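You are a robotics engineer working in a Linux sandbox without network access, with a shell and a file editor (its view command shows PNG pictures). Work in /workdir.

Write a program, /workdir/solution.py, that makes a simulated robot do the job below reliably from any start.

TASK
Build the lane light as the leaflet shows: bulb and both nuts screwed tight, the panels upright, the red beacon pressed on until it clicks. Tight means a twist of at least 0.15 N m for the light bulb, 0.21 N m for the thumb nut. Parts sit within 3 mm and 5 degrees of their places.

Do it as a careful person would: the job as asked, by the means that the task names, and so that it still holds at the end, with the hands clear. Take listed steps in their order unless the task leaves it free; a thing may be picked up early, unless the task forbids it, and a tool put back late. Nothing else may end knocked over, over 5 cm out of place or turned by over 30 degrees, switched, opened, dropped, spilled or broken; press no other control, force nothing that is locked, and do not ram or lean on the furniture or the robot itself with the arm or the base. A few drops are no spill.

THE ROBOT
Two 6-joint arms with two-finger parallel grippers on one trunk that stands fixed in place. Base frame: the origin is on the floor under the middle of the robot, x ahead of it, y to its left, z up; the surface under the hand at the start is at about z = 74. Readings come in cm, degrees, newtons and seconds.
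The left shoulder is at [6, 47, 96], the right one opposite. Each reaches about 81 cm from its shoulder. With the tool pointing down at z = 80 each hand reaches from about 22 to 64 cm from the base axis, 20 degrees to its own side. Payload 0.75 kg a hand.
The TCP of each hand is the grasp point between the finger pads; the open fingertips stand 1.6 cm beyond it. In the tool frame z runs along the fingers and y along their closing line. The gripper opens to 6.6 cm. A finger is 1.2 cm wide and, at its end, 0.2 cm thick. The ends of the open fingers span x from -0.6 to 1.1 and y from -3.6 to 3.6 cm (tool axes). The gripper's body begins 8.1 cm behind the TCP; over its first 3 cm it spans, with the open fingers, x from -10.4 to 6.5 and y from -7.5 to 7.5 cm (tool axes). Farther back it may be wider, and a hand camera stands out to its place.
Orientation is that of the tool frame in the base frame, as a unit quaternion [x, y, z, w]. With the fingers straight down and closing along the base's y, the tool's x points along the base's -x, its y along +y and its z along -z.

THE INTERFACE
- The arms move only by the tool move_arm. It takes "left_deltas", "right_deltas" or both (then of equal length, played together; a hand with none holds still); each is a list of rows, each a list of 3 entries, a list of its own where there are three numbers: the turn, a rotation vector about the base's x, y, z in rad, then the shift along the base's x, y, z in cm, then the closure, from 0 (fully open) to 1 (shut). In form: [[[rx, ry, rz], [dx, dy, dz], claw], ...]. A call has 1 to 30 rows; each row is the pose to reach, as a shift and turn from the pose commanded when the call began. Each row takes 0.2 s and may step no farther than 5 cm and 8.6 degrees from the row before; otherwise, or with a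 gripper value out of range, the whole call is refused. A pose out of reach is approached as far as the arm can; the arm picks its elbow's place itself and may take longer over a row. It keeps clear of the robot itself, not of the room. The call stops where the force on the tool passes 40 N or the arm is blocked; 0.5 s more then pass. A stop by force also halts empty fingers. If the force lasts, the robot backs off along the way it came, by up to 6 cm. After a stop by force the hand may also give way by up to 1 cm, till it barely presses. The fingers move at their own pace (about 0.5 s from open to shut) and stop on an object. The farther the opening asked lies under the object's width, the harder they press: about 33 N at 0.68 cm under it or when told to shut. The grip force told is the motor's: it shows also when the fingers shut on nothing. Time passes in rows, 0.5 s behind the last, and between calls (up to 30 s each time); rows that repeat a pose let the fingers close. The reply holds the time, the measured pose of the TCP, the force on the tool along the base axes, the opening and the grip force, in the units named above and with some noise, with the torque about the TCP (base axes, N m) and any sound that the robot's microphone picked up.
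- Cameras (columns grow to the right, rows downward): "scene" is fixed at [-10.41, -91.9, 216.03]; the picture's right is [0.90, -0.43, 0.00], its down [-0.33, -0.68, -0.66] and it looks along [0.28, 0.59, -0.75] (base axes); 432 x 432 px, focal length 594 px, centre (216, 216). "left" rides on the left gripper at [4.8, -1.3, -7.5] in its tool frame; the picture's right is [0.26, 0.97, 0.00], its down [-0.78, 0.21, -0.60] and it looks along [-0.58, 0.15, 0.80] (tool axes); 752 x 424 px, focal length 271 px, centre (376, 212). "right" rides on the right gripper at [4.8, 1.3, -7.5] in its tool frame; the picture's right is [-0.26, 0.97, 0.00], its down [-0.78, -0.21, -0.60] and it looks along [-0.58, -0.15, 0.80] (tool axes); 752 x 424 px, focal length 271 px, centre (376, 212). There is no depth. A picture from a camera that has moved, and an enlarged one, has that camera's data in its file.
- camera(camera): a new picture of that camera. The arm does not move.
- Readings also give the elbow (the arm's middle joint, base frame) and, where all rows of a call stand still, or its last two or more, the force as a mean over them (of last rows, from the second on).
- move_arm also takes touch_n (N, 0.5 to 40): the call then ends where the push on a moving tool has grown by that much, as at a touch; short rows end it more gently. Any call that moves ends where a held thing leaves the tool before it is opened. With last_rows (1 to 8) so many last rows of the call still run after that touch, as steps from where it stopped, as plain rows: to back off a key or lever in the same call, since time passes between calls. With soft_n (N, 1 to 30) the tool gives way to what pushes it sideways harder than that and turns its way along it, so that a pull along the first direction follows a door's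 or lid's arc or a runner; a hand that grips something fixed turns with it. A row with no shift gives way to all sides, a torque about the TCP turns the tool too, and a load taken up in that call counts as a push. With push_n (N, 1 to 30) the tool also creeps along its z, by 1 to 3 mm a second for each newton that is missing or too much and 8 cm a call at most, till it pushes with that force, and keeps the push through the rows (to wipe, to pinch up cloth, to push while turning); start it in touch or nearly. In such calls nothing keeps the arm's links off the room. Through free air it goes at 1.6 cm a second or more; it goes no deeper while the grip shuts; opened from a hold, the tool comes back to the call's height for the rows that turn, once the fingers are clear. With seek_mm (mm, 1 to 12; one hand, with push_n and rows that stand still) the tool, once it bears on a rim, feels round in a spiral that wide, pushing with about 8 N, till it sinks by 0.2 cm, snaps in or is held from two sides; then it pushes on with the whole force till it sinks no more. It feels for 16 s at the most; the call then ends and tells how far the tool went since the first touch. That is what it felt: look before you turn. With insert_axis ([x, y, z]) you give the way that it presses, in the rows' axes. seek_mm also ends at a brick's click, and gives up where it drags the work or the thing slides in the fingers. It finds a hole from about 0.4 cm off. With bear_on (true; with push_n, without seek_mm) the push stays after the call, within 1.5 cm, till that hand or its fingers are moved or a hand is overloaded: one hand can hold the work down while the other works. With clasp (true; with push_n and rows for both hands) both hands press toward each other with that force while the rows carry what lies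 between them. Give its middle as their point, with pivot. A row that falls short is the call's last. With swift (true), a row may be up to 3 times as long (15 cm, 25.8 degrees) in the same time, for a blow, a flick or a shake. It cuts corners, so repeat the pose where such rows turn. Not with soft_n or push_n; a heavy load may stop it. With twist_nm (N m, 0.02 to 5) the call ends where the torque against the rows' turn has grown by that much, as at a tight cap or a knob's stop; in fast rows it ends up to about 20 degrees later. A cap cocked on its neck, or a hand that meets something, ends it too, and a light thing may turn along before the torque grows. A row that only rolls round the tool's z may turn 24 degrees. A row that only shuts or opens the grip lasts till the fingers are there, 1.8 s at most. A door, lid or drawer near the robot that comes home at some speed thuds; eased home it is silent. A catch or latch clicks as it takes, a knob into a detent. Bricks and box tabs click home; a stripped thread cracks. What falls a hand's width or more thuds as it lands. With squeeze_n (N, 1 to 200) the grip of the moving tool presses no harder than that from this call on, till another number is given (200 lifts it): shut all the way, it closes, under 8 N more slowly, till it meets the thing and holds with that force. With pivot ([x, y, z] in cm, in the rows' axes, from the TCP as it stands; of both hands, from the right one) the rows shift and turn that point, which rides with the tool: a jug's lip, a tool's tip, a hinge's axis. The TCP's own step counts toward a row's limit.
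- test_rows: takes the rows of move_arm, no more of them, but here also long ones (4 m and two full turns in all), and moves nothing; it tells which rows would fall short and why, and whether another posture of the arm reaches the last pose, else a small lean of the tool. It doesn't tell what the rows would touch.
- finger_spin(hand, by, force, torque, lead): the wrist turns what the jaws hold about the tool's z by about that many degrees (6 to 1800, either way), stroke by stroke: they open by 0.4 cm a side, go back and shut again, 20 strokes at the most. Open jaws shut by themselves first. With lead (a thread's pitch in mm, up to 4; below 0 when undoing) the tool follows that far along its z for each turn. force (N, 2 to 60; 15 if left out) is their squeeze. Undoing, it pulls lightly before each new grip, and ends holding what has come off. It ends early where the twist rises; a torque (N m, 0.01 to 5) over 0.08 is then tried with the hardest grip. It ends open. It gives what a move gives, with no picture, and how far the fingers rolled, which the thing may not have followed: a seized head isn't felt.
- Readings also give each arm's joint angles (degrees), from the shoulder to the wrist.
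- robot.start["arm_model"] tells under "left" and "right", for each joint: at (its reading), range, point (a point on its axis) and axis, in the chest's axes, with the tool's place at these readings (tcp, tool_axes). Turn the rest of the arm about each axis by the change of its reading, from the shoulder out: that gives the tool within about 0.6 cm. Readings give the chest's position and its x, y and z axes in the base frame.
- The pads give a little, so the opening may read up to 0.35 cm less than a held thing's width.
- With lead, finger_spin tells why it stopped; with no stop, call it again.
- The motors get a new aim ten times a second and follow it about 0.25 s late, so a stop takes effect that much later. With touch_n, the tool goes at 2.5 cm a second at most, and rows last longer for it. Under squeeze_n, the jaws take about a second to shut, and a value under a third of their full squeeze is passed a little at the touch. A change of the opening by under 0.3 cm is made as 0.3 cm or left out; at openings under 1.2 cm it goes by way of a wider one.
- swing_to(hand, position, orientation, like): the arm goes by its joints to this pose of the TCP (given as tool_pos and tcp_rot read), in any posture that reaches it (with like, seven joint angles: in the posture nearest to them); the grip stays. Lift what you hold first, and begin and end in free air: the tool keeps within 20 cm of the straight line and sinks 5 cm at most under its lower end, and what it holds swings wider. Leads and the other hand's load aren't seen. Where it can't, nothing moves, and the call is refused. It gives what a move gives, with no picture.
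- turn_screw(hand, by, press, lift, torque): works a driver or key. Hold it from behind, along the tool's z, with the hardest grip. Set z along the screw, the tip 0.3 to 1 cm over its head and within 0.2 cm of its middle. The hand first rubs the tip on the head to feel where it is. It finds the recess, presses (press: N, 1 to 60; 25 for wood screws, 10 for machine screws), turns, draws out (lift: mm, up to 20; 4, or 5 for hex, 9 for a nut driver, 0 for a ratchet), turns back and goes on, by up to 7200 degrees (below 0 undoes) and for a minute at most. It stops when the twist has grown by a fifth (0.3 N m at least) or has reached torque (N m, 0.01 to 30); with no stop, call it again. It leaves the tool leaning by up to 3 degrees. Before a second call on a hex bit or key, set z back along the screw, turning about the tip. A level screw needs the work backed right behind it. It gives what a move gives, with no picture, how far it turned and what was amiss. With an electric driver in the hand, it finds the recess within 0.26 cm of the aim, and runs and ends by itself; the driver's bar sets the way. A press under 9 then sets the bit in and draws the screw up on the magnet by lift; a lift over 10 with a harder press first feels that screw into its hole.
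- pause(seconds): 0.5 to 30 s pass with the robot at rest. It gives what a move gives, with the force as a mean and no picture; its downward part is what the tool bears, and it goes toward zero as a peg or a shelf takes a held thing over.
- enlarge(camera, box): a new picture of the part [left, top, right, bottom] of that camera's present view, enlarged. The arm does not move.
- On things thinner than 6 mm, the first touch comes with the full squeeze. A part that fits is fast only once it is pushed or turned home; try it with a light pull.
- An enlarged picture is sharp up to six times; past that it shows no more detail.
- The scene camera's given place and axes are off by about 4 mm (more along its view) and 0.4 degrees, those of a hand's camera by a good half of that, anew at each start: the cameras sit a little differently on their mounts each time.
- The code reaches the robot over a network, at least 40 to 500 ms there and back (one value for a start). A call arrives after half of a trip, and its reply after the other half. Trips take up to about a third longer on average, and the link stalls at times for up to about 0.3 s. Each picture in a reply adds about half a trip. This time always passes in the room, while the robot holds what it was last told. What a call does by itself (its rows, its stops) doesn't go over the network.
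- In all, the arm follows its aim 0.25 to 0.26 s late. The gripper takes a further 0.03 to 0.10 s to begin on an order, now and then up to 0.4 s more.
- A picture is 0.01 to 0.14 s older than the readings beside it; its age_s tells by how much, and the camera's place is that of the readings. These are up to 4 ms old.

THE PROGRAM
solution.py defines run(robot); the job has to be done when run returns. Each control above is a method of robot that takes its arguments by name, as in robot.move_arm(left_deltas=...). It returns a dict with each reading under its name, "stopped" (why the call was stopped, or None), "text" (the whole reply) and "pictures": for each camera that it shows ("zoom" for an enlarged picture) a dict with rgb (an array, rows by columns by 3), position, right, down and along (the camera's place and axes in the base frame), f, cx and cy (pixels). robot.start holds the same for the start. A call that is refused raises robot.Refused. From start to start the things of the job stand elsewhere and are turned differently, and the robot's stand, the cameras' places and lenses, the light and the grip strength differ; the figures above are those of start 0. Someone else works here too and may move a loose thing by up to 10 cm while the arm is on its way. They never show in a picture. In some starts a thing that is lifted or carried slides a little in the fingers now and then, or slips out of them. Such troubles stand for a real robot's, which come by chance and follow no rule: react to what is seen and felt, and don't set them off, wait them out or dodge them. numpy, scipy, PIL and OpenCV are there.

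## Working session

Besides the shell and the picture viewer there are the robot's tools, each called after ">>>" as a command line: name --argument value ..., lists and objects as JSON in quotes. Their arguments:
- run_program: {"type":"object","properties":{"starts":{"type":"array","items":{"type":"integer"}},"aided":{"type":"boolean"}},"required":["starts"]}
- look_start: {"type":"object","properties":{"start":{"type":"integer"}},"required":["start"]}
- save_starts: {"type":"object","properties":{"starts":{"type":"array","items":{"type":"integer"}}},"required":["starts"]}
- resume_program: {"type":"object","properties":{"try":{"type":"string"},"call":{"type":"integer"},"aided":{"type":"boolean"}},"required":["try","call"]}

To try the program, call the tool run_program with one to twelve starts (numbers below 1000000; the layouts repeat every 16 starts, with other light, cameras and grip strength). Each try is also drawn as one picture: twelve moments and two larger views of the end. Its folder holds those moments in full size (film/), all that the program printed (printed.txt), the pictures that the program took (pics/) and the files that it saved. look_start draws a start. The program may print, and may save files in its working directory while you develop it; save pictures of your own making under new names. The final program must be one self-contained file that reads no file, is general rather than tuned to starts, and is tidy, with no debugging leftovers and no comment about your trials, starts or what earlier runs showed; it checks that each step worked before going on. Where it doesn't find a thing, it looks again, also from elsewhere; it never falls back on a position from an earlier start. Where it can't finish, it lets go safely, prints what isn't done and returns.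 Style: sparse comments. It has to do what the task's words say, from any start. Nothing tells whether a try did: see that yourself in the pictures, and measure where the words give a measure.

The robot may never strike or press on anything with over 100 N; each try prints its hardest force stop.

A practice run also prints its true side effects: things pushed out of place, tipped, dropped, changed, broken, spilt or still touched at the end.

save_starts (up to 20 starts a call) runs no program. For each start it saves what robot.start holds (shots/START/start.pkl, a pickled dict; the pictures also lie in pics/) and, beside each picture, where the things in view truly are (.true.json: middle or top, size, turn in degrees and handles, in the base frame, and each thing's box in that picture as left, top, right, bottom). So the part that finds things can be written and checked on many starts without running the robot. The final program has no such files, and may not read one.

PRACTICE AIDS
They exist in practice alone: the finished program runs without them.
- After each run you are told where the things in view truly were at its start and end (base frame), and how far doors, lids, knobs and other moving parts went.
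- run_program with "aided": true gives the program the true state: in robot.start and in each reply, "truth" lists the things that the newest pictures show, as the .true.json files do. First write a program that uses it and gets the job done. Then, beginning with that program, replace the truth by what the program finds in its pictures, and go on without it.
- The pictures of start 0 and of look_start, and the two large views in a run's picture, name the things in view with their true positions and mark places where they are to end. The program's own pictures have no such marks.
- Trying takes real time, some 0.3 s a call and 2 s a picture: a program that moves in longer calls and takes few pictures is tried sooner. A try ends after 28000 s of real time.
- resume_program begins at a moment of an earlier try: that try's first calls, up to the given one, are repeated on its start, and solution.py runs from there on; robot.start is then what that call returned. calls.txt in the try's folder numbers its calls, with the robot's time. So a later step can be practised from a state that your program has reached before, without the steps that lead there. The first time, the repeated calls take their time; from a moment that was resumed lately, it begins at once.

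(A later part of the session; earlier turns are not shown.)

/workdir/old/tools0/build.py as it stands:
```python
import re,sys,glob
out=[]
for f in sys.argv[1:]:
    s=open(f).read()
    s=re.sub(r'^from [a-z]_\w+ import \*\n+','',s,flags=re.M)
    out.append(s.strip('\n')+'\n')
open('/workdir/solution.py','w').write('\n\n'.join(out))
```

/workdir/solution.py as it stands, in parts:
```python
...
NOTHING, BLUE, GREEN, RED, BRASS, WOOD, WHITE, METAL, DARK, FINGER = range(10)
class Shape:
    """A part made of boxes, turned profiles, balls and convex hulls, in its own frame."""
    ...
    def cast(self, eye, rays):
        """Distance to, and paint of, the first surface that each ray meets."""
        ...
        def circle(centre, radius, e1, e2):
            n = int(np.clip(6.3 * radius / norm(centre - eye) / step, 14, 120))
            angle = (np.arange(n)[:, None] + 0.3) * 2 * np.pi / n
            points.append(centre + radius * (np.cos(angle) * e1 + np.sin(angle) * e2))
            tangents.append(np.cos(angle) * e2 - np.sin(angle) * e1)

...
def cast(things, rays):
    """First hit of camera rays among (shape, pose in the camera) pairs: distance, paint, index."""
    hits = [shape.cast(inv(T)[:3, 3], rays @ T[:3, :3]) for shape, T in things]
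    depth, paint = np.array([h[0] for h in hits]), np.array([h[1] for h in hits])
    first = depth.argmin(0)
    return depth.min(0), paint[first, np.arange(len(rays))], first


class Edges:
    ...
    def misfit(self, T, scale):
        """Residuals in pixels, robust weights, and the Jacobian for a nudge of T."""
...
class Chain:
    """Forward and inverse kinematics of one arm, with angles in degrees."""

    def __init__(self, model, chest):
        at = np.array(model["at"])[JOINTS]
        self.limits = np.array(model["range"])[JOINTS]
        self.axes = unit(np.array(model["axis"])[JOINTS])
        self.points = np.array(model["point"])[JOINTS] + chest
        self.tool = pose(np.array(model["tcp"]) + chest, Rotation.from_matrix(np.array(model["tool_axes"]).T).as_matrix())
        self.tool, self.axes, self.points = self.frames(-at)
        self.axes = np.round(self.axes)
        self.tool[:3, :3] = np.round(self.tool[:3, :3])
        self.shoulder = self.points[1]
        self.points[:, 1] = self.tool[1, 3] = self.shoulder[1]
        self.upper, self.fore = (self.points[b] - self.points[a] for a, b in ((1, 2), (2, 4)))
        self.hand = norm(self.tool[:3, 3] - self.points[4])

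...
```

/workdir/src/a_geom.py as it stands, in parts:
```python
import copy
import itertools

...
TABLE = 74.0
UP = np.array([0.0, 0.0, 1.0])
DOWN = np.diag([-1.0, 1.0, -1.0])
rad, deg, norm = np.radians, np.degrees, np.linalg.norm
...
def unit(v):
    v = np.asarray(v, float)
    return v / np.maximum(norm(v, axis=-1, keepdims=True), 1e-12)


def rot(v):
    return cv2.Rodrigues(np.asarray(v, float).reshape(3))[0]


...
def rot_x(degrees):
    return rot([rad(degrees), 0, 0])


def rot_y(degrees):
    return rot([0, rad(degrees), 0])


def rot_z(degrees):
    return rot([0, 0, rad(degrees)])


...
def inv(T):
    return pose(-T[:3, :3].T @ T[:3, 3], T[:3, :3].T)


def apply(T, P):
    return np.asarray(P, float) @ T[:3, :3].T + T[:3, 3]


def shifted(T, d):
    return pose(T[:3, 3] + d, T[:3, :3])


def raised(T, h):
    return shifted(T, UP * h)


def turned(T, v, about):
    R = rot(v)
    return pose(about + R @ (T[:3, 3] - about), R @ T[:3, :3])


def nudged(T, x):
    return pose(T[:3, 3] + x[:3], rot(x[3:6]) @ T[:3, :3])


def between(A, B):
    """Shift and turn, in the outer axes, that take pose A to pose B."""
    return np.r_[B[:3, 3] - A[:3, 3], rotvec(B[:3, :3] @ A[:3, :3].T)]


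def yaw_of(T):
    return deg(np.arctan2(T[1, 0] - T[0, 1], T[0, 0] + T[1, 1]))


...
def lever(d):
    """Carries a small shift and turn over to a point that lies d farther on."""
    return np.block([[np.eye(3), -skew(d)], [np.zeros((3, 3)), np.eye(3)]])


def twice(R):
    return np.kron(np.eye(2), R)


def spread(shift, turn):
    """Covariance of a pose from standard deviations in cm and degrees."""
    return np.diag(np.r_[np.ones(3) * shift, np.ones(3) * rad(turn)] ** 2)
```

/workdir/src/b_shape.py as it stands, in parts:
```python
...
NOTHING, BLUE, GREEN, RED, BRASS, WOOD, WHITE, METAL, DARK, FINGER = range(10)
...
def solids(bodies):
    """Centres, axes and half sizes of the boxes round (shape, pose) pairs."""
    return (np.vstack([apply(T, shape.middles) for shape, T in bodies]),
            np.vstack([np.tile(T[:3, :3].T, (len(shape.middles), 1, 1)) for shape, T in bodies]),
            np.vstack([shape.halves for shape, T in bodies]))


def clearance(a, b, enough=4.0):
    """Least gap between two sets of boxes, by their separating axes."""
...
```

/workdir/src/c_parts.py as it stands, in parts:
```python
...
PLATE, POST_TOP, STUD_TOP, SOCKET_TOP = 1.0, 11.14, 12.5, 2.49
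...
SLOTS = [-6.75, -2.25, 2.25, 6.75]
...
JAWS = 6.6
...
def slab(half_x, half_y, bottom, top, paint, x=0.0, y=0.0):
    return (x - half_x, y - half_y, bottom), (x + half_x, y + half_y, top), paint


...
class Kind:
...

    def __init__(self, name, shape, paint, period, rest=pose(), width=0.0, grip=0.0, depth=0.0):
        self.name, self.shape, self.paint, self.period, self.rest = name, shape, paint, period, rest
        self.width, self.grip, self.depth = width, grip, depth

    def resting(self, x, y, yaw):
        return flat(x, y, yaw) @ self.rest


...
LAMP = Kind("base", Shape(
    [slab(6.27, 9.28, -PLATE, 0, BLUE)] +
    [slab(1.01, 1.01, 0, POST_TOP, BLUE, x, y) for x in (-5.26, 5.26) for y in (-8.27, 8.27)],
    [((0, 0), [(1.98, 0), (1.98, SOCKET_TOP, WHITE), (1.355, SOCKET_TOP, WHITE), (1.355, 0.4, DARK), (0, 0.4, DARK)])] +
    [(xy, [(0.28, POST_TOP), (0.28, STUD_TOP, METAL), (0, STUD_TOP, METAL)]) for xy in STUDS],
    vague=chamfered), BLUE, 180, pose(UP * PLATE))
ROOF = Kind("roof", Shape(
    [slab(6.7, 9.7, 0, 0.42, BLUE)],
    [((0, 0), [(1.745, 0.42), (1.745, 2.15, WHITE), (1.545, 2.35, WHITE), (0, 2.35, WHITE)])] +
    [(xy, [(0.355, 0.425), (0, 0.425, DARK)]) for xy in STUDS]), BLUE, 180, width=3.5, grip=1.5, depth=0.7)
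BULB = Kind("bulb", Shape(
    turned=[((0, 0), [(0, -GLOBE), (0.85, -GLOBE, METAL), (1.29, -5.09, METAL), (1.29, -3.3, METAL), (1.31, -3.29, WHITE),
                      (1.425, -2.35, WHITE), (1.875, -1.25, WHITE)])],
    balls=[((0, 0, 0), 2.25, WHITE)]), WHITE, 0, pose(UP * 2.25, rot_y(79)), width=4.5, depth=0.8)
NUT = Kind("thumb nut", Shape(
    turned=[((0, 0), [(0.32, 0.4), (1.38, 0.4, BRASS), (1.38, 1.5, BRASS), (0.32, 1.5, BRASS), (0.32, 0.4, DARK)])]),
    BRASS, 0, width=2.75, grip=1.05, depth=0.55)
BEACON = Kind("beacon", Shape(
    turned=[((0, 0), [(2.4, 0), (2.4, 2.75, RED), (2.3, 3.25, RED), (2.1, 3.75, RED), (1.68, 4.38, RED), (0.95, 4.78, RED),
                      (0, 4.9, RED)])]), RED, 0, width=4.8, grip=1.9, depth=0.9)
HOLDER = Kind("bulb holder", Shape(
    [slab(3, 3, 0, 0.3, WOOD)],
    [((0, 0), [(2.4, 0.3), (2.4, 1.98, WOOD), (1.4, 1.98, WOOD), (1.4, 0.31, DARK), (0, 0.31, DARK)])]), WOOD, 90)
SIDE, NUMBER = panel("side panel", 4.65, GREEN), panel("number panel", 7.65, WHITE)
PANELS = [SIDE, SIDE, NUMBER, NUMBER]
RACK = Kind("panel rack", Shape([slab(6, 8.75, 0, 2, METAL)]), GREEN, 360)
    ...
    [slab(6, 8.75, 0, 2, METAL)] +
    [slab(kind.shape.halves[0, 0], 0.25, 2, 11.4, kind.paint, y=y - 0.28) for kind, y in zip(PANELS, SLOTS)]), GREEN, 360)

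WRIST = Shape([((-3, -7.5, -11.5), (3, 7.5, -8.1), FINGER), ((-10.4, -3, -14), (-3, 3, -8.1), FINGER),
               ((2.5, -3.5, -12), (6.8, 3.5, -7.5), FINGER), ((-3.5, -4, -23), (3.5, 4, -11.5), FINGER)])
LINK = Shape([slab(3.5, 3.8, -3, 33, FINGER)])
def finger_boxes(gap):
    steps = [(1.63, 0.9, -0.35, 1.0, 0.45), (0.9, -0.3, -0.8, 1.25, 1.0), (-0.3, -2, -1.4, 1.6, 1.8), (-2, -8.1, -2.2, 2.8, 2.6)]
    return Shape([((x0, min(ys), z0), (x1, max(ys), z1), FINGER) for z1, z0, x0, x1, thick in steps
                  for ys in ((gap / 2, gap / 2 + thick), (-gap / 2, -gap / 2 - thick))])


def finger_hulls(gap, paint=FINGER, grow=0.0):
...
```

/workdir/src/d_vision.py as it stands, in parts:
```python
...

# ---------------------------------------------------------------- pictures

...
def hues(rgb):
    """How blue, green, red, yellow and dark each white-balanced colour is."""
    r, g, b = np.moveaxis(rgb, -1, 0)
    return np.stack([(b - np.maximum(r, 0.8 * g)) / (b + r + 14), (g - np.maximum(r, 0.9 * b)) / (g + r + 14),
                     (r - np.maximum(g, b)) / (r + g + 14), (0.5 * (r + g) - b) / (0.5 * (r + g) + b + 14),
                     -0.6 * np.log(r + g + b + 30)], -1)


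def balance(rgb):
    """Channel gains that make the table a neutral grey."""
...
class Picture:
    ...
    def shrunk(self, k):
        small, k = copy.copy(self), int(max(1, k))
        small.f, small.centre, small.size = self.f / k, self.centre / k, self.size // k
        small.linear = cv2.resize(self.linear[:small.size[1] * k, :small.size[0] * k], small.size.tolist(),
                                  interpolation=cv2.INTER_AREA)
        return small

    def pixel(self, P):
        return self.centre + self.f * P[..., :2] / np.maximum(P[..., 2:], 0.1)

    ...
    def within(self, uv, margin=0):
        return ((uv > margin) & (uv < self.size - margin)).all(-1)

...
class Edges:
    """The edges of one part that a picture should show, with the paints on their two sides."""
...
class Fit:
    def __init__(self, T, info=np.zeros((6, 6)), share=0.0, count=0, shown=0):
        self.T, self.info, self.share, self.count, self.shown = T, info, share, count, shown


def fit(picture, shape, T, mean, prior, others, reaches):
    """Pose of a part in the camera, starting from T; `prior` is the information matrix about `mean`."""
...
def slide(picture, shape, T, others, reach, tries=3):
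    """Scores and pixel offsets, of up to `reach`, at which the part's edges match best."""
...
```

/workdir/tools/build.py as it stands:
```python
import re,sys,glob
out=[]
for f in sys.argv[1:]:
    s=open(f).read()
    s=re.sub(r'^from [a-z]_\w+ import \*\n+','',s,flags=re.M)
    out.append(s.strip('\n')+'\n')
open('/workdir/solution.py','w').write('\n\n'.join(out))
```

```bash
cd /workdir && cat > src/e_kin.py <<'E'
from d_vision import *


# ---------------------------------------------------------------- kinematics

JOINTS = [0, 1, 3, 4, 5, 6]
LONGEST = 59.9


class Chain:
    """Forward and inverse kinematics of one arm, with angles in degrees."""

    def __init__(self, model, chest):
        at = np.array(model["at"])[JOINTS]
        self.limits = np.array(model["range"])[JOINTS]
        self.axes = unit(np.array(model["axis"])[JOINTS])
        self.points = np.array(model["point"])[JOINTS] + chest
        self.tool = pose(np.array(model["tcp"]) + chest, Rotation.from_matrix(np.array(model["tool_axes"]).T).as_matrix())
        self.tool, self.axes, self.points = self.frames(-at)
        self.axes = np.round(self.axes)
        self.tool[:3, :3] = np.round(self.tool[:3, :3])
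        self.shoulder = self.points[1]
        self.points[:, 1] = self.tool[1, 3] = self.shoulder[1]
        self.points[0, 0] = self.shoulder[0]
        self.points[[3, 5], 0] = self.tool[0, 3] = self.points[4, 0]
        self.upper, self.fore = (self.points[b] - self.points[a] for a, b in ((1, 2), (2, 4)))
        self.hand = norm(self.tool[:3, 3] - self.points[4])

    def frames(self, q):
        """The tool's pose, and each joint's axis and a point on it."""
        R, p, axes, points = np.eye(3), np.zeros(3), [], []
        for axis, point, angle in zip(self.axes, self.points, rad(q)):
            axes.append(R @ axis)
            points.append(R @ point + p)
            R = R @ rot(axis * angle)
            p = points[-1] - R @ point
        return pose(p, R) @ self.tool, np.array(axes), np.array(points)

    def forward(self, q):
        return self.frames(q)[0]

    def jacobian(self, q, point):
        _, axes, points = self.frames(q)
        return rad(np.hstack([np.cross(axes, point - points), axes]).T)

    def weight(self, q):
        """Gravity's torque on each joint, in N m."""
        T, axes, points = self.frames(q)
        masses = [(points[[1, 2]].mean(0), 0.8, 2), (points[[2, 4]].mean(0), 0.75, 4),
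                  (0.55 * points[4] + 0.45 * T[:3, 3] - 0.8 * T[:3, 0], 0.85, 6)]
        return sum(-0.0981 * kg * np.cross(axes, p - points)[:, 2] * (np.arange(6) < n) for p, kg, n in masses)

    def solve(self, T):
        """Elbow-up joint angles for one tool pose or a stack of them, and the degrees left to the nearest limit."""
        wrist = T[..., :3, 3] - self.hand * T[..., :3, 2] - self.shoulder
        d, a, b = norm(wrist, axis=-1), norm(self.upper), norm(self.fore)
        heading = np.arctan2(wrist[..., 1], wrist[..., 0])
        rise = np.arcsin(wrist[..., 2] / d) + np.arccos(np.clip((a * a + d * d - b * b) / (2 * a * d), -1, 1))
        bend = np.pi - np.arccos(np.clip((a * a + b * b - d * d) / (2 * a * b), -1, 1))
        shoulder = np.arctan2(self.upper[2], self.upper[0]) - rise
        pitch = np.arctan2(self.fore[2], self.fore[0]) - (rise - bend)
        R = np.swapaxes(Rotation.from_euler("ZY", np.stack([heading, pitch], -1)).as_matrix(), -1, -2) @ T[..., :3, :3]
        s = self.axes[0, 2]
        q = deg(np.stack([s * heading, shoulder, pitch - shoulder, s * np.arctan2(R[..., 1, 2], R[..., 0, 2]),
                          np.arccos(np.clip(R[..., 2, 2], -1, 1)), s * np.arctan2(R[..., 2, 1], -R[..., 2, 0])], -1))
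        room = np.minimum(q - self.limits[:, 0], self.limits[:, 1] - q).min(-1) - 4
        return q, np.minimum.reduce([room, q[..., 4] - 15, 8 * (LONGEST - d), 3 * (d - 22)])

    def links(self, q):
        T, axes, points = self.frames(q)
        bodies = [(WRIST, T)]
        for a, b in ((1, 2), (2, 4)):
            z = unit(points[b] - points[a])
            bodies.append((LINK, pose(points[a], np.array([np.cross(axes[1], z), axes[1], z]).T)))
        return bodies
E
cat > src/f_belief.py <<'E'
from e_kin import *


# ---------------------------------------------------------------- belief

class Belief:
    """An extended Kalman filter over the errors of all poses, cameras and joint readings."""

    def __init__(self):
        self.P, self.members = np.zeros((0, 0)), []

    def enrol(self, member, covariance):
        n = len(self.P)
        self.P = np.pad(self.P, (0, len(covariance)))
        self.P[n:, n:] = covariance
        self.members.append(member)
        return slice(n, len(self.P))

    def update(self, J, S, offset, info):
        PJ = self.P @ J.T
        step = PJ @ np.linalg.solve(S, offset)
        self.P -= PJ @ np.linalg.solve(np.eye(6) + info @ S, info) @ PJ.T
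        self.P = (self.P + self.P.T) / 2
        for member in self.members:
            member.absorb(step[member.slot])


class Body:
    """An uncertain pose, in the base frame or in that of a parent."""

    def __init__(self, belief, parent=None, T=pose(), covariance=np.zeros((6, 6))):
        self.belief, self.parent, self.T = belief, parent, T
        self.slot = belief.enrol(self, covariance)

    def absorb(self, step):
        self.T = nudged(self.T, step)

    def put(self, parent, T, covariance):
        self.parent, self.T, P = parent, T, self.belief.P
        P[self.slot] = 0
        P[:, self.slot] = 0
        P[self.slot, self.slot] = covariance

    def loosen(self, covariance):
        self.belief.P[self.slot, self.slot] += covariance

    @property
    def pose(self):
        return self.parent.pose @ self.T if self.parent else self.T

    def jacobian(self):
        above = self.parent.pose if self.parent else pose()
        J = np.zeros((6, len(self.belief.P)))
        J[:, self.slot] = twice(above[:3, :3])
        return J + lever(above[:3, :3] @ self.T[:3, 3]) @ self.parent.jacobian() if self.parent else J


def relative(a, b):
    """Pose of b in the frame of a, and its Jacobian for the filter."""
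    A, B = a.pose, b.pose
    return inv(A) @ B, twice(A[:3, :3].T) @ (b.jacobian() - lever(B[:3, 3] - A[:3, 3]) @ a.jacobian())


def on_table(shift, yaw):
    return spread([shift, shift, 0.02], [0.15, 0.15, yaw])


class Thing(Body):
    def __init__(self, belief, kind):
        super().__init__(belief)
        self.kind, self.known, self.fitted = kind, False, False

    def lay(self, T, shift=0.5, yaw=5.0):
        self.put(None, T, on_table(shift, yaw))
        self.known = True


class Eye(Body):
    def __init__(self, belief, name, data, arm=None):
        self.name, self.arm, self.gains = name, arm, balance(data["rgb"])
        self.plain = Picture(data, self.gains)
        self.mount = inv(arm.read) @ self.plain.told if arm else self.plain.told
        super().__init__(belief, arm, self.mount, spread(0.15, 0.2) if arm else spread(0.6, 0.4))
E
cat > src/g_arm.py <<'E'
from f_belief import *


# ---------------------------------------------------------------- arms

FRICTION = np.array([0.10, 0.60, 0.43, 0.14, 0.17, 0.14])
SAG = np.array([0.0, 0.165, 0.10, 0.0, 0.0, 0.0])
OFFSETS = np.array([0.6, 0.6, 1.1, 1.7, 1.1, 1.8])
FLEX = np.array([0.0, 0.1, 0.3, 0.3, 0.3, 0.0])
PLAY = np.array([0.12, 0.08, 0.10, 0.20, 0.15, 0.20])
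SUBSETS = np.array(list(itertools.product((0.0, 1.0), repeat=6)))


class Trouble(Exception):
    """A step that did not work and may be tried again."""


class Arm:
    """One arm. Its true pose is its reading plus joint offsets, flex and play, which the filter learns."""

    def __init__(self, robot, belief, name):
        start = robot.start
        self.robot, self.belief, self.name = robot, belief, name
        self.side = 1 if name == "left" else -1
        self.chain = Chain(start["arm_model"][name], np.array(start["chest position"]))
        self.errors, self.slack, self.claw, self.held = np.zeros(18), np.zeros(6), 0.0, None
        self.slot = belief.enrol(self, np.diag(np.r_[OFFSETS, FLEX, PLAY] ** 2))
        self.q = None
        self.note(start)
        self.eye = Eye(belief, name, start["pictures"][name], self)

    def absorb(self, step):
        self.errors = self.errors + step
        self.pose = self.chain.forward(self.q + self.bend(self.q))

    def bend(self, q):
        return self.errors[:6] + self.errors[6:12] * self.chain.weight(q) + self.errors[12:]

    def jacobian(self):
        J, joints = np.zeros((6, len(self.belief.P))), self.chain.jacobian(self.q, self.pose[:3, 3])
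        J[:, self.slot] = np.hstack([joints, joints * self.chain.weight(self.q), joints])
        return J

    def note(self, reply):
        self.gap, self.force = reply[self.name + "_finger_gap"], np.array(reply[self.name + "_ft_force"])
        self.torque = np.array(reply[self.name + "_wrist_torque"])
        self.sense(pose(reply[self.name + "_tool_pos"], Rotation.from_quat(reply[self.name + "_tcp_rot"]).as_matrix()))

    def sense(self, read):
        q = self.chain.solve(read)[0]
        if self.q is not None:
            moved = np.abs(q - self.q)
            self.forget(np.exp(-moved / 25 - moved.max() / 60))
            self.slack = self.slack - (q - self.q) + SAG * (self.chain.weight(q) - self.chain.weight(self.q))
        self.read, self.q = read, q
        self.absorb(0)

    def forget(self, kept):
        """Lets the play of the joints take new values."""
        play, P = np.arange(self.slot.stop - 6, self.slot.stop), self.belief.P
        P[play] *= kept[:, None]
        P[:, play] *= kept
        P[play, play] += (1 - kept ** 2) * PLAY ** 2
        self.errors[12:] *= kept

    def aim(self, T):
        """Joint readings that bring the true tool to T."""
        q = self.chain.solve(T)[0]
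        return q - self.bend(q - self.errors[:6])

    def bodies(self, q=None, gap=None):
        links = self.chain.links(self.q + self.bend(self.q) if q is None else q)
        return links + [(finger_boxes(self.gap if gap is None else gap), links[0][1])]

    def send(self, commands, **options):
        """One call: the rows are given as changes of the commanded joint angles."""
        base = self.q + self.slack
        start = self.chain.forward(base)
        rows = [between(start, self.chain.forward(base + c)) for c in commands]
        rows = [[d[3:].tolist(), d[:3].tolist(), float(self.claw)] for d in rows]
        reply = self.robot.move_arm(**{self.name + "_deltas": rows}, **options)
        self.slack = self.slack + commands[-1]
        self.note(reply)
        if reply["stopped"]:
            self.slack = np.zeros(6)
        return reply

    def follow(self, path, step=3.0, touching=False, ease=1.0, **options):
        """Goes through joint readings, leading each joint by its friction. Returns the last reply."""
        rows, q, slack = [], self.q, self.slack
        for goal in path:
            lead = np.where(np.abs(goal - q) > 0.02, np.sign(goal - q) * FRICTION, np.clip(slack, -FRICTION, FRICTION))
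            lead = np.where(lead * slack < 0, slack + ease * (lead - slack), lead)
            move = between(self.chain.forward(q), self.chain.forward(goal))
            n = int(max(norm(move[:3]) / step, deg(norm(move[3:])) / 5.5, np.abs(goal - q).max() / 5)) + 1
            rows += [(q + (goal - q) * k / n, slack + (lead - slack) * min(1, k / 2 + (n < 2))) for k in range(1, n + 1)]
            q, slack = goal, lead
        for i in range(0, len(rows), 30):
            before, base = self.q, self.q + self.slack - SAG * self.chain.weight(self.q)
            reply = self.send([q + lead - SAG * self.chain.weight(q) - base for q, lead in rows[i:i + 30]], **options)
            if reply["stopped"]:
                break
            lead = rows[i:i + 30][-1][1]
            if not touching:
                sliding = (np.abs(self.q - before) > 0.1) & (lead * self.slack > 0) | (np.abs(self.q - before) > 3)
                self.slack = np.where(sliding, np.sign(lead) * FRICTION, np.clip(self.slack, -FRICTION, FRICTION))
        return reply

    def straight(self, goal, step=1.5, **options):
        start, shift = self.pose, between(self.pose, goal)
        n = int(max(norm(shift[:3]) / step, deg(norm(shift[3:])) / 5)) + 1
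        return self.follow([self.aim(nudged(start, shift * k / n)) for k in range(1, n + 1)], **options)

    def settle(self, goal, point, tolerance, tries=6):
        """Brings a point of the tool and the tool's turn within tolerance, reversing as few joints as it can."""
        for _ in range(tries):
            now = self.pose @ pose(point)
            error = between(now, goal @ pose(point)) / tolerance
            if np.abs(error).max() < 1:
                return True
            J = self.chain.jacobian(self.q, now[:3, 3]) / tolerance[:, None]
            Js = J * SUBSETS[:, None]
            moves = np.linalg.solve(Js.transpose(0, 2, 1) @ Js + 0.02 * np.eye(6), (error @ Js)[..., None])[..., 0]
            scatter = SUBSETS * (0.02 + 0.2 * np.abs(np.sign(moves) * FRICTION - self.slack))
            cost = ((moves @ J.T - error) ** 2).sum(1) + ((scatter * norm(J, axis=0)) ** 2).sum(1)
            cost[0] = np.inf
            if self.follow([self.q + moves[cost.argmin()]], ease=0.85)["stopped"]:
                raise Trouble("the hand met something")
        return False

    def grip(self, gap):
        """Opens or shuts the fingers to this gap; 0 grips as hard as they can."""
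        self.claw = float(np.clip(1 - gap / JAWS, 0, 1))
        return self.send([np.zeros(6)] * 3)
E
cat > src/h_sight.py <<'E'
from g_arm import *


# ---------------------------------------------------------------- sight

BENCH = np.array([[15.0, -58.0], [82.0, 62.0]])


def stands_out(picture, paint, size):
    """Pixels that have this paint; for white, those that differ from the table round them."""
    rgb = picture.rgb
    blue, green, red, yellow, dark = np.moveaxis(hues(rgb), -1, 0)
    if paint == WHITE:
        light = np.clip(rgb.mean(2), 0, 255).astype(np.uint8)
        table = cv2.medianBlur(light, int(min(3 * size, 100)) * 2 + 1).astype(float)
        return (light > 1.07 * table + 2) & (np.ptp(rgb, axis=2) < 0.2 * light) & (table > 50)
    return {BLUE: blue > 0.22, GREEN: green > 0.13, RED: (red > 0.3) & (rgb[..., 1] < 1.5 * rgb[..., 2] + 10),
            BRASS: (yellow > 0.3) & (red < 0.2), WOOD: (yellow > 0.13) & (yellow < 0.36) & (red > 0.05) & (red < 0.25)}[paint]


class Sight:
    """The cameras, and what is known of the arms and the things."""

    def __init__(self, robot):
        self.robot, self.belief = robot, Belief()
        self.arms = [Arm(robot, self.belief, name) for name in ("left", "right")]
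        self.scene = Eye(self.belief, "scene", robot.start["pictures"]["scene"])
        kinds = [LAMP, RACK, HOLDER, ROOF, BEACON, BULB, NUT, NUT, *PANELS]
        self.things = [Thing(self.belief, kind) for kind in kinds]
        self.lamp, self.rack, self.holder, self.roof, self.beacon, self.bulb = self.things[:6]
        self.nuts, self.panels = self.things[6:8], self.things[8:]

    def shoot(self, eye, points=None, pad=1.5):
        """A picture, enlarged round the given points; None if they are out of view."""
        box, size = None, eye.plain.size
        if points is not None:
            P = apply(inv(eye.pose), points)
            uv, pad = eye.plain.pixel(P), pad * eye.plain.f / max(P[:, 2].min(), 3)
            lo, hi = np.maximum(uv.min(0) - pad, 0), np.minimum(uv.max(0) + pad, size)
            if (hi - lo < 2.2 * pad).any() and not eye.plain.within(uv).any():
                return None
            part = max(((hi - lo) / size).max(), 1 / 6)
            corner = np.clip((lo + hi - part * size) / 2, 0, size * (1 - part))
            box = np.r_[corner, corner + part * size].tolist() if part < 0.8 else None
        if box:
            picture = Picture(self.robot.enlarge(camera=eye.name, box=box)["pictures"]["zoom"], eye.gains)
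        else:
            picture = Picture(self.robot.camera(camera=eye.name)["pictures"][eye.name], eye.gains)
        if eye.arm:
            eye.arm.sense(picture.told @ inv(eye.mount))
        return picture

    def blockers(self, eye, thing):
        bodies = [(t.kind.shape, t.pose) for t in self.things if t.known and t is not thing]
        for arm in self.arms:
            bodies += [(finger_hulls(arm.gap, grow=0.1), arm.pose)] if arm is eye.arm else arm.bodies()
        return [(shape, inv(eye.pose) @ T) for shape, T in bodies]

    def match(self, eye, picture, thing, shape=None):
        """Fits a thing's edges within what the filter allows, without changing the filter."""
        shape = shape or thing.kind.shape
        T, J = relative(eye, thing)
        middle = apply(T, shape.middle)
        far = norm(middle)
        S = J @ self.belief.P @ J.T + spread(0.012 + 0.0002 * far, 0.08)
        S[:3, :3] += np.outer(middle, middle) * (0.002 + 0.3 * far / (picture.f * shape.radius)) ** 2
        across = np.eye(3) - np.outer(middle, middle) / far ** 2
        doubt = max(np.trace(across @ (L @ S @ L.T)[:3, :3]) for L in map(lever, shape.corners @ T[:3, :3].T)) ** 0.5
        reach, prior, others = 2.5 * doubt * picture.f / far, np.linalg.inv(S), self.blockers(eye, thing)
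        starts = [T]
        if reach > 7:
            small = picture.shrunk(min(reach / 14, picture.f * shape.radius / far / 30))
            uv = small.pixel(middle)
            for _, offset in slide(small, shape, T, others, min(reach * small.f / picture.f, 50)):
                starts.append(turned(T, np.cross(small.ray(uv), small.ray(uv + offset)), np.zeros(3)))
            starts = [fit(small, shape, start, T, prior, others, (9, 5)).T for start in starts]
        best = max((fit(picture, shape, start, T, prior, others, (6, 4, 2.5)) for start in starts), key=lambda f: f.count)
        offset = between(T, best.T)
        best.good = best.share > 0.55 and best.count >= 14 and offset @ prior @ offset < 40
        best.evidence = J, S, offset, best.info
        return best

    def measure(self, eye, picture, thing):
        if picture is None:
            return Fit(None)
        found = self.match(eye, picture, thing)
        if found.good:
            self.belief.update(*found.evidence)
        return found

    def look(self, eye, things, points=None, pad=1.5):
        """Measures these things, in this order, in a new picture."""
        picture = self.shoot(eye, points, pad)
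        return [self.measure(eye, picture, thing) for thing in things]

    def outline(self, thing):
        return apply(thing.pose, thing.kind.shape.corners)

    def calibrate(self, arm):
        """Finds how the hand's camera sits, from the fingertips."""
        hand = Body(self.belief, arm)
        for gap in (3.0, 0.6):
            arm.grip(gap)
            picture = self.shoot(arm.eye, apply(arm.pose, [(0, -2.5, 1.6), (0, 2.5, 1.6), (0, 0, -1)]), 0.5)
            T, J = relative(arm.eye, hand)
            S = J @ self.belief.P @ J.T + spread(0.015, 0.1)
            found = fit(picture, finger_hulls(arm.gap, DARK), T, T, np.linalg.inv(S), (), (24, 16, 10, 6, 4, 2.5))
            if found.share > 0.5:
                self.belief.update(J, S, between(T, found.T), found.info)

    def spots(self, eye, picture, thing, kind):
        """Places on the table, the likeliest first, where the picture has an unexplained patch of the kind's paint."""
        camera, height = eye.pose, apply(kind.resting(0, 0, 0), kind.shape.middle)[2]
        mask = stands_out(picture, kind.paint, 2.5 * picture.f / (camera[2, 3] - TABLE)).astype(np.uint8)
        for shape, T in self.blockers(eye, thing):
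            for middle, half in zip(shape.middles, shape.halves) if not shape.hulls else ():
                P = apply(T, middle + half * np.array(list(itertools.product((-1, 1), repeat=3))))
                if P[:, 2].min() > 3:
                    cv2.fillConvexPoly(mask, cv2.convexHull(picture.pixel(P).astype(np.int32)), 0)
        _, _, stats, centres = cv2.connectedComponentsWithStats(mask)
        found = []
        for (_, _, w, h, area), uv in zip(stats[1:], centres[1:] + 0.5):
            ray = camera[:3, :3] @ picture.ray(uv)
            far = (height - camera[2, 3]) / min(ray[2], -0.01)
            place, scale = camera[:3, 3] + far * ray, far * picture.ray(uv)[2] ** 1.5 / picture.f
            odd = abs(np.log(area * scale ** 2 / kind.area))
            if odd < 2.2 and (place[:2] > BENCH[0]).all() and (place[:2] < BENCH[1]).all():
                found.append((odd, place, max(w, h) * scale / 2))
        return [spot[1:] for spot in sorted(found, key=lambda spot: spot[0])]

    def find(self, eye, picture, thing, near=None, kind=None):
        """Searches a picture for a thing that rests on the table."""
        kind, thing.known = kind or thing.kind, False
        shape, best = kind.shape, None
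        spots = self.spots(eye, picture, thing, kind)
        if near is not None:
            spots.sort(key=lambda spot: norm(spot[0] - near) > 14)
        yaws = np.arange(0, 360 if kind is BULB else kind.period or 1, 10 if shape.radius > 8 else 15)
        for place, extent in spots[:6]:
            doubt = 2.0 + 0.4 * max(extent, shape.radius)
            close = self.shoot(eye, place[None], shape.radius + doubt)
            camera, others, tries = eye.pose, self.blockers(eye, thing), []
            scale = close.f / norm(place - camera[:3, 3])
            small = close.shrunk(scale * shape.radius / 32)
            for yaw in yaws:
                T = kind.resting(0, 0, yaw)
                T = shifted(T, place - apply(T, shape.middle))
                for score, offset in slide(small, shape, inv(camera) @ T, others, doubt * scale * small.f / close.f, 1):
                    ray = camera[:3, :3] @ small.ray(small.pixel(apply(inv(camera), place)) + offset)
                    tries.append((score, shifted(T, camera[:3, 3] + ray * (place[2] - camera[2, 3]) / ray[2] - place)))
            for _, T in sorted(tries, key=lambda t: -t[0])[:4]:
                thing.put(None, T, on_table(1.5, 7))
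                found = self.match(eye, close, thing, shape)
                whole = len(Edges(close, shape, found.T).points)
                merit = found.share * min(1, found.shown / (0.6 * whole + 1)) ** 0.5
                if found.good and merit > 0.6 and (best is None or merit > best[0]):
                    best = merit, T, close
            if best and best[0] > 0.75:
                break
        if best:
            thing.lay(best[1], 1.5, 7)
            self.belief.update(*self.match(eye, best[2], thing, shape).evidence)
        return bool(best)
E
python3 - <<'E'
s=open('/workdir/src/c_parts.py').read()
s=s.replace("def __init__(self, name, shape, paint, period, rest=pose(), width=0.0, grip=0.0, depth=0.0):","def __init__(self, name, shape, paint, period, area=0, rest=pose(), width=0.0, grip=0.0, depth=0.0):")
s=s.replace("self.width, self.grip, self.depth = width, grip, depth","self.area, self.width, self.grip, self.depth = area, width, grip, depth")
s=s.replace("BLUE, 180, pose(UP * PLATE))","BLUE, 180, 300, pose(UP * PLATE))").replace("BLUE, 180, width=3.5","BLUE, 180, 210, width=3.5").replace("WHITE, 0, pose(UP","WHITE, 0, 17, pose(UP").replace("BRASS, 0, width","BRASS, 0, 6.5, width").replace("RED, 0, width","RED, 0, 22, width").replace("WOOD, 90)","WOOD, 90, 30)").replace("in zip(PANELS, SLOTS)]), GREEN, 360)","in zip(PANELS, SLOTS)]), GREEN, 360, 45)")
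open('/workdir/src/c_parts.py','w').write(s)
s=open('/workdir/src/d_vision.py').read()
s=s.replace("self.T, self.info, self.share, self.count, self.shown = T, info, share, count, shown","self.T, self.info, self.share, self.count, self.shown = T, info, share, count, shown\n        self.good, self.evidence = False, None")
open('/workdir/src/d_vision.py','w').write(s)
E
```

```text
(no output)
```

```bash
cd /workdir && cat > src/i_plan.py <<'E'
from h_sight import *


# ---------------------------------------------------------------- planning

TOP = Shape([((14, -150, 0), (150, 150, TABLE), NOTHING)])
LEAFLET = Shape([((0, -28, 0), (15, 28, 29), NOTHING)])


def grasps(kind):
    """Tool poses in the part's frame, and what each costs."""
    half = kind.shape.halves[0, 0]
    offsets = np.array([0, -0.3, 0.3, -0.6, 0.6]) * half if kind in PANELS else [0.0]
    turns = range(0, 180, 15) if kind is ROOF else [0]
    steepest = 78 if kind is BULB else 66
    options = list(itertools.product(offsets, turns, range(-steepest, steepest + 1, 6)))
    poses = [grasp(kind, tilt, turn, offset) for offset, turn, tilt in options]
    return np.array(poses), np.array([(tilt / 30) ** 2 + 0.15 * abs(offset) for offset, _, tilt in options])


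def grasp(kind, tilt, turn=0, offset=0):
    pad = [TIP[0] * min(1, 0.3 + abs(tilt) / 15), 0, TIP[2] - kind.depth]
    return pose((offset, 0, kind.grip), rot_z(turn) @ rot_y(-tilt) @ DOWN) @ inv(pose(pad))


def opening(kind):
    return min(JAWS, kind.width + 2.2)


def facing(arm, place, point):
    """The tool pose that puts the hand's camera at a place with a point in view between the open fingers."""
    d = np.array(point) - place
    R = rot_z(deg(np.arctan2(d[1], d[0]))) @ rot_y(19 - deg(np.arctan2(norm(d[:2]), -d[2]))) @ DOWN
    return pose(place - R @ arm.eye.mount[:3, 3], R)


class Site:
    """A pose at which one arm is to take or leave a part, with the grasps that it can use there."""

    def __init__(self, planner, arm, thing, T, lift, ignore=()):
        kind = thing.kind
        self.arm, self.kind, self.lift = arm, kind, lift
        self.grasps, self.prices = grasps(kind)
        self.poses = np.array([T @ pose(R=rot_z(a)) for a in range(0, 360, kind.period or 15)])
        self.obstacles = planner.obstacles(arm, (thing, *ignore), False)
        tools, self.costs, self.checked = self.poses @ self.grasps[:, None], 0, {}
        for height in (0, lift):
            q, room = arm.chain.solve(tools + pose(UP * height) - pose())
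            self.costs += np.where(room > 4, 4 / np.maximum(room, 1) + 0.2 * (q[..., [3, 5]] ** 2).sum(-1) / 1e4, np.inf)
        self.bounds = self.costs.min(1)

    def best(self, g):
        """Cost and part pose of the best way to use grasp g."""
        if g not in self.checked:
            best = np.inf, None
            for s in np.argsort(self.costs[g]):
                if self.costs[g, s] < best[0]:
                    cost = self.costs[g, s] + crowding(self.arm, self.poses[s] @ self.grasps[g], opening(self.kind), self.obstacles)
                    best = (cost, self.poses[s]) if cost < best[0] else best
            self.checked[g] = best
        return self.checked[g]


def crowding(arm, tool, gap, obstacles):
    """A cost that grows as the arm comes near things."""
    *links, fingers = arm.bodies(arm.chain.solve(tool)[0], gap)
    body = clearance(solids(links), obstacles)
    if body < 0.6:
        return np.inf
    tips = clearance(solids([fingers]), obstacles, 1.0)
    return np.inf if tips < 0.02 else 1.5 / body + 0.3 / (tips + 0.2)


class Carry:
    """One arm taking a part from one site to another."""

    def __init__(self, a, b):
        self.arm, self.cost = a.arm, np.inf
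        bounds = a.prices + a.bounds + b.bounds
        for g in np.argsort(bounds):
            if bounds[g] + 1.2 >= self.cost:
                break
            if np.isfinite(b.best(g)[0]) and a.prices[g] + a.best(g)[0] + b.best(g)[0] < self.cost:
                self.cost, self.grasp = a.prices[g] + a.best(g)[0] + b.best(g)[0], a.grasps[g]
                self.start, self.end = a.best(g)[1], b.best(g)[1]


class Planner(Sight):
    def other(self, arm):
        return self.arms[arm is self.arms[0]]

    def obstacles(self, arm, ignore=(), with_arm=True):
        bodies = [(TOP, pose())] + [(t.kind.shape, t.pose) for t in self.things if t.known and t not in ignore]
        if self.lamp.known:
            bodies.append((LEAFLET, pose(np.r_[self.lamp.pose[:2, 3] + (17, 0), TABLE], rot_y(20))))
        return solids(bodies + (self.other(arm).bodies() if with_arm else []))

    def route(self, arm, goal):
        """Joint readings on a free way to the goal."""
        obstacles, start = self.obstacles(arm, [arm.held]), arm.q
        bend = arm.bend((start + goal) / 2)

        def room(q):
            bodies = arm.bodies(q + bend)
            if arm.held:
                bodies.append((arm.held.kind.shape, bodies[0][1] @ arm.held.T))
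            return clearance(solids(bodies), obstacles), bodies[0][1][:3, 3]

        def free(path):
            for a, b in zip(path, path[1:]):
                n = int((np.abs(b - a) * [1, 1, 1, 0.4, 0.4, 0.3]).max() / 2) + 2
                for share in np.random.default_rng(0).permutation(np.linspace(0, 1, n)):
                    gap, place = room(a + (b - a) * share)
                    if gap < min(3.0, *(g - 0.3 + 0.15 * norm(place - p) for g, p in ends)) or place[0] < 14:
                        return False
            return True

        def above(q, height):
            lifted, spare = arm.chain.solve(raised(arm.chain.forward(q), height))
            return lifted if spare > 0 else q + height * np.array([0, -1, 0, 0, 0.5, 0])

        ends = [room(start), room(goal)]
        for a, b in sorted(itertools.product((0, 5, 10, 16, 24), repeat=2), key=sum):
            path = [start, above(start, a), above(goal, b), goal]
            if free(path):
                return path[1:]
        rng = np.random.default_rng(1)
        for _ in range(300):
            a, b = (above(q, rng.uniform(0, 20)) for q in (start, goal))
            via = above((start + goal) / 2, 15) + rng.normal(0, [15, 12, 15, 15, 15, 15])
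            if arm.chain.solve(arm.chain.forward(via))[1] > 0 and free([start, a, via, b, goal]):
                return [a, via, b, goal]
        raise Trouble("no free way for the arm")

    def lookout(self, arm, point, places):
        """Of these camera places, the reachable one at which the arm hides least from the scene camera."""
        camera, options = self.scene.pose, []
        table = np.array([(x, y, TABLE + 3) for x in range(25, 70, 4) for y in range(-42, 50, 4)], float)
        weights = 1 + 8 * (norm(table - point, axis=1) < 16)
        for place in places:
            tool = facing(arm, np.array(place, float), point)
            q, room = arm.chain.solve(tool)
            if room > 8 and clearance(solids(arm.bodies(q, JAWS)), self.obstacles(arm, [arm.held], False)) > 3.5:
                hidden = cast([(s, inv(camera) @ T) for s, T in arm.bodies(q)], unit(apply(inv(camera), table)))[2] >= 0
                options.append((weights @ hidden + 0.5 * norm(place - np.array(point)), tool))
        return min(options, key=lambda option: option[0])[1] if options else None

    def free_spots(self, thing):
        """Resting poses on parts of the table that are known to be there and empty."""
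        kind, (lo, hi) = thing.kind, self.bench
        others = solids([(t.kind.shape, t.pose) for t in self.things if t.known and t is not thing])
        for x, y in itertools.product(np.arange(lo[0] + 1, hi[0], 3.0), np.arange(lo[1], hi[1], 3.0)):
            for yaw in range(0, 360 if kind is BULB else kind.period or 1, 30):
                T = kind.resting(x, y, yaw)
                if apply(T, kind.shape.corners)[:, 0].min() > lo[0] - 1 and clearance(solids([(kind.shape, T)]), others) > 3:
                    yield T

    def plan(self, thing, seat, lift, stages=()):
        """The cheapest chain of carries that takes a part to its seat, if need be by way of a stage or the table."""
        def sites(T, height):
            return [Site(self, arm, thing, T, height) for arm in self.arms]

        def cheapest(a, b):
            return min(map(Carry, a, b), key=lambda carry: carry.cost)

        first, last = sites(thing.pose, 4), sites(seat, lift)
        targets = [(last, [])] + [(stage, [cheapest(stage, last)]) for stage in (sites(T, 4) for T in stages)]
        price = lambda chain: sum(carry.cost + 1.5 for carry in chain)
        best = min(([cheapest(first, target)] + rest for target, rest in targets), key=price)
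        if price(best) > 8.5 + 3 * len(stages) and thing.kind not in PANELS:
            shoulders = [min(self.arms, key=lambda arm: norm(arm.chain.shoulder - T[:3, 3])).chain.shoulder
                         for T in (thing.pose, seat)]
            spots = sorted(self.free_spots(thing), key=lambda T: sum(max(norm(T[:2, 3] - s[:2]), 45) ** 4 for s in shoulders))
            for tried, spot in enumerate(spots[:150]):
                middle = sites(spot, 4)
                onward = min(([cheapest(middle, target)] + rest for target, rest in targets), key=price)
                if price(onward) + 3 < price(best):
                    best = min(best, [cheapest(first, middle)] + onward, key=price)
                if tried > 24 and np.isfinite(price(best)):
                    break
        return best if np.isfinite(price(best)) else None
E
python3 - <<'E'
s=open('/workdir/src/i_plan.py').read()
s=s.replace("def grasps(kind):","@functools.lru_cache(None)\ndef grasps(kind):")
open('/workdir/src/i_plan.py','w').write(s)
s=open('/workdir/src/a_geom.py').read()
open('/workdir/src/a_geom.py','w').write(s.replace('import itertools','import functools\nimport itertools'))
s=open('/workdir/src/e_kin.py').read()
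s=s.replace('''        R = np.swapaxes(Rotation.from_euler("ZY", np.stack([heading, pitch], -1)).as_matrix(), -1, -2) @ T[..., :3, :3]
''','''        R = Rotation.from_euler("ZY", np.stack([heading, pitch], -1).reshape(-1, 2)).inv().as_matrix()
        R = R.reshape(T[..., :3, :3].shape) @ T[..., :3, :3]
''')
open('/workdir/src/e_kin.py','w').write(s)
E
cat > tools/dev.py <<'E'
# ---- development only: tracing, overlays, checkpoints
import pickle, time, os, sys
np.set_printoptions(precision=2, suppress=True, linewidth=200)
class Tap:
    def __init__(s, robot):
        s._r = robot; s.start = robot.start; s.Refused = robot.Refused; s.n = 0; s.log = []; s.time = 0; s.truth = {}
    def __getattr__(s, name):
        if name.startswith('_'): raise AttributeError(name)
        def call(**k):
            r = getattr(s._r, name)(**k); s.n += 1; s.time = r.get('time', s.time)
            s.log.append((s.n, name, k, {a: b for a, b in r.items() if a != 'pictures'}))
            t = r.get('text', '')
            extra = [l for l in t.split('\n') if l and not l.startswith(('left', 'right', 'time', 'chest'))]
            if name not in ('camera', 'enlarge') and (r.get('stopped') or extra): LOG('   !!', name, r.get('stopped'), extra)
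            return r
        return call
TAP = None; LINES = []
def LOG(*a):
    LINES.append(f'[{TAP.n if TAP else 0}] ' + ' '.join(f'{x:.2f}' if isinstance(x, float) else str(x) for x in a))
def SAY(*a):
    LOG(*a); print(LINES[-1])
def six(d): return np.r_[d[:3], deg(d[3:])]
def overlay(pic, shape, T, others, im=None):
    if im is None: im = np.clip(pic.rgb * 1.25, 0, 255).astype(np.uint8).copy()
    e = Edges(pic, shape, T, others)
    if len(e.points) > 3:
        e.search(T, 3); r, w, _ = e.misfit(T, 1)
        for uv, a, b in zip(e.uv, r, w):
            cv2.circle(im, tuple(((uv - .5) * 16).astype(int).tolist()), 16, (0, 255, 0) if abs(a) < 1.3 and b > .02 else (255, 0, 0), -1, cv2.LINE_AA, 4)
    return im
_shoot, _match, _measure, _find = Sight.shoot, Sight.match, Sight.measure, Sight.find
def shoot(self, eye, *a, **k):
    p = _shoot(self, eye, *a, **k)
    if p is not None: p.n = TAP.n; p.im = None; p.name = eye.name
    return p
def state(self):
    return dict(P=self.belief.P.astype(np.float32), arms=[(a.q, a.errors, a.gap, a.eye.T, a.eye.gains) for a in self.arms], scene=(self.scene.T, self.scene.gains),
                things=[(t.known, t.fitted, None if t.parent is None else self.belief.members.index(t.parent), t.T) for t in self.things])
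STATES = {}
def measure(self, eye, picture, thing):
    if picture is None: return _measure(self, eye, picture, thing)
    STATES.setdefault(picture.n, state(self))
    before = relative(eye, thing)[0]; t = time.process_time()
    f = _measure(self, eye, picture, thing)
    LOG('    see', eye.name, thing.kind.name, 'ok' if f.good else 'NO', f'{f.count}/{f.shown}', six(twice(eye.pose[:3, :3]) @ between(before, f.T)), f'{time.process_time() - t:.1f}s')
    picture.im = overlay(picture, thing.kind.shape, f.T, self.blockers(eye, thing), picture.im)
    cv2.imwrite(f'v{picture.n:04d}_{eye.name}.jpg', picture.im[..., ::-1], [1, 85])
    return f
def find(self, eye, picture, thing, *a, **k):
    STATES.setdefault(picture.n, state(self)); t = time.process_time(); n = TAP.n
    ok = _find(self, eye, picture, thing, *a, **k)
    LOG('  find', eye.name, thing.kind.name, ok, f'{TAP.n - n} pics {time.process_time() - t:.1f}s', thing.pose[:3, 3] if ok else '', yaw_of(thing.pose) if ok else '')
    return ok
Sight.shoot, Sight.measure, Sight.find = shoot, measure, find
def traced(body):
    def run(robot):
        global TAP
        TAP = Tap(robot); t = time.time()
        try: body(TAP)
        finally:
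            LOG('end: sim', TAP.time, 'real', time.time() - t, 'cpu', time.process_time())
            open('log.txt', 'w').write('\n'.join(LINES) + '\n')
            pickle.dump((TAP.log, STATES, {k: v for k, v in robot.start.items()}), open('log.pkl', 'wb'))
    return run
E
cat > src/j_job.py <<'E'
from i_plan import *


# ---------------------------------------------------------------- the job

class Job(Planner):
    def travel(self, arm, tool):
        stopped = arm.follow(self.route(arm, arm.aim(tool)))["stopped"]
        if stopped:
            raise Trouble(f"the {arm.name} arm was stopped: {stopped}")

    def park(self, arm):
        point = raised(self.lamp.pose, 9)[:3, 3] if self.lamp.known else np.array([46.0, 6.0, 80.0])
        places = [(x, arm.side * y, z) for x in (22, 30, 38, 46) for y in (40, 47, 54) for z in (102, 112)]
        self.travel(arm, self.lookout(arm, point, places))
        arm.grip(JAWS)

    def search(self, things, near=None):
        """Finds things on the table: in the scene picture, then with the hands' cameras from several places."""
        def scan(eye):
            picture = self.shoot(eye)
            for thing in list(missing):
                if thing is not self.lamp and not self.lamp.known:
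                    break
                if thing is self.rack:
                    if self.find(eye, picture, thing, near, FULL_RACK):
                        for part, y in zip(self.panels, SLOTS):
                            part.put(thing, pose((0, y, 0.5), rot_x(3)), spread([0.5, 0.08, 0.05], [2.5, 0.3, 0.8]))
                            part.known = True
                else:
                    self.find(eye, picture, thing, near)
                if thing.known:
                    missing.remove(thing)
                    if thing is self.lamp:
                        thing.loosen(spread([0, 0, 0.3], 0))
            return not missing

        missing = list(things)
        for thing in missing:
            thing.known = False
        for eye in (self.scene, *(arm.eye for arm in self.arms)):
            if scan(eye):
                return
        raise Trouble("did not find the " + ", ".join(thing.kind.name for thing in missing))

    def survey(self):
        for arm in self.arms:
            self.calibrate(arm)
            self.park(arm)
        self.search(self.things[:8])
E
cat > /tmp/x1.py <<'E'
@traced
def run(robot):
    j=Job(robot)
    try: j.survey()
    except Trouble as e: SAY(e)
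    for a in j.arms:
        LOG(a.name,'mount',six(between(a.eye.mount,a.eye.T)))
        j.park(a)
        j.look(a.eye,[t for t in (j.lamp,j.roof,j.holder) if t.known])
        j.look(a.eye,[j.lamp],j.outline(j.lamp))
        LOG(a.errors)
    j.look(j.scene,[j.lamp],j.outline(j.lamp))
    if j.rack.known:
        for e in (j.scene,j.arms[0].eye): j.look(e,j.panels,j.outline(j.rack),8)
    pickle.dump([(t.kind.name,t.known,t.pose) for t in j.things],open('found.pkl','wb'))
    SAY('lamp',j.lamp.pose[:3,3],yaw_of(j.lamp.pose))
E
cat > tools/mk.sh <<'E'
#!/bin/bash
cd /workdir; python3 tools/build.py src/[a-j]_*.py tools/dev.py $1 && python3 -m py_compile solution.py
E
chmod +x tools/mk.sh; tools/mk.sh /tmp/x1.py
cat > /tmp/t.py <<'E'
import sys,pickle,json,glob;sys.path.insert(0,'/workdir/src')
from j_job import *
np.set_printoptions(precision=3,suppress=True,linewidth=200)
class R: start=pickle.load(open('/workdir/shots/0/start.pkl','rb'))
j=Job(R)
for a in j.arms:
    print(a.q,R.start[a.name+'_joint angles'],between(a.pose,a.read),a.chain.points,a.chain.weight(a.q))
    places = [(x, a.side * y, z) for x in (22, 30, 38, 46) for y in (40, 47, 54) for z in (102, 112)]
    T=j.lookout(a,np.array([46,6,80.]),places);print(T,j.route(a,a.aim(T)))
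E
python3 /tmp/t.py
```

```text
[38.549 -0.772 82.467  0.07  99.128 38.445] [38.5, -0.8, 0.0, 82.5, 0.1, 99.2, 38.4] [-0.  0. -0. -0. -0. -0.] [[  5.99   47.01   91.2  ]
 [  5.99   47.01   96.   ]
 [ 11.941  47.01  126.001]
 [ 11.943  47.01  146.004]
 [ 11.943  47.01  156.008]
 [ 11.943  47.01  166.479]] [ 0.     4.698  3.61   0.04   0.041 -0.001]
[[-0.     1.     0.    47.209]
 [ 0.787  0.    -0.617 31.498]
 [-0.617  0.    -0.787 99.031]
 [ 0.     0.     0.     1.   ]] [array([38.549, -0.772, 82.467,  0.07 , 99.128, 38.445]), array([  4.425,  13.387,  94.18 ,  39.891,  73.566, -97.689]), array([  4.425,  13.387,  94.18 ,  39.891,  73.566, -97.689])]
[ 61.729  24.459  56.133  -0.033 100.433  61.494] [61.7, 24.5, 0.0, 56.1, 0.0, 100.4, 61.5] [-0. -0.  0. -0. -0.  0.] [[  5.99  -46.99   91.19 ]
 [  5.99  -46.99   96.   ]
 [ 11.942 -46.99  125.997]
 [ 11.938 -46.99  146.001]
 [ 11.938 -46.99  156.002]
 [ 11.938 -46.99  166.484]] [ 0.     7.075  3.576  0.058  0.018 -0.001]
[[ -0.228  -0.928   0.293  26.35 ]
 [ -0.569   0.371   0.734 -46.247]
 [ -0.79    0.     -0.613 101.206]
 [  0.      0.      0.      1.   ]] [array([ 61.729,  24.459,  56.133,  -0.033, 100.433,  61.494]), array([ -43.811,  -25.03 ,  139.135,   47.114,   91.145, -122.173]), array([ -43.811,  -25.03 ,  139.135,   47.114,   91.145, -122.173])]
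```

```bash
cd /workdir && python3 - <<'E'
s=open('src/i_plan.py').read()
s=s.replace("TOP = Shape([((14, -150, 0), (150, 150, TABLE), NOTHING)])","ROOM = Shape([slab(70, 150, 0, TABLE, NOTHING, x=84)] + [slab(90, 20, 0, 200, NOTHING, x=50, y=y) for y in (-86, 86)])").replace("(TOP, pose())","(ROOM, pose())")
s=s.replace("0.5 * norm(place - np.array(point))","0.5 * abs(norm(place - np.array(point)) - 45)")
s=s.replace("room > 8 and clearance(solids(arm.bodies(q, JAWS)), self.obstacles(arm, [arm.held], False)) > 3.5","room > 8 and clearance(solids(arm.bodies(q, JAWS)), obstacles) > 3.5").replace("        camera, options = self.scene.pose, []\n","        camera, obstacles, options = self.scene.pose, self.obstacles(arm, [arm.held], False), []\n")
open('src/i_plan.py','w').write(s)
s=open('src/j_job.py').read()
s=s.replace("for y in (40, 47, 54) for z in (102, 112)]","for y in (40, 46, 52) for z in (107, 117)]")
open('src/j_job.py','w').write(s)
E
tools/mk.sh /tmp/x1.py
```

```text
(no output)
```

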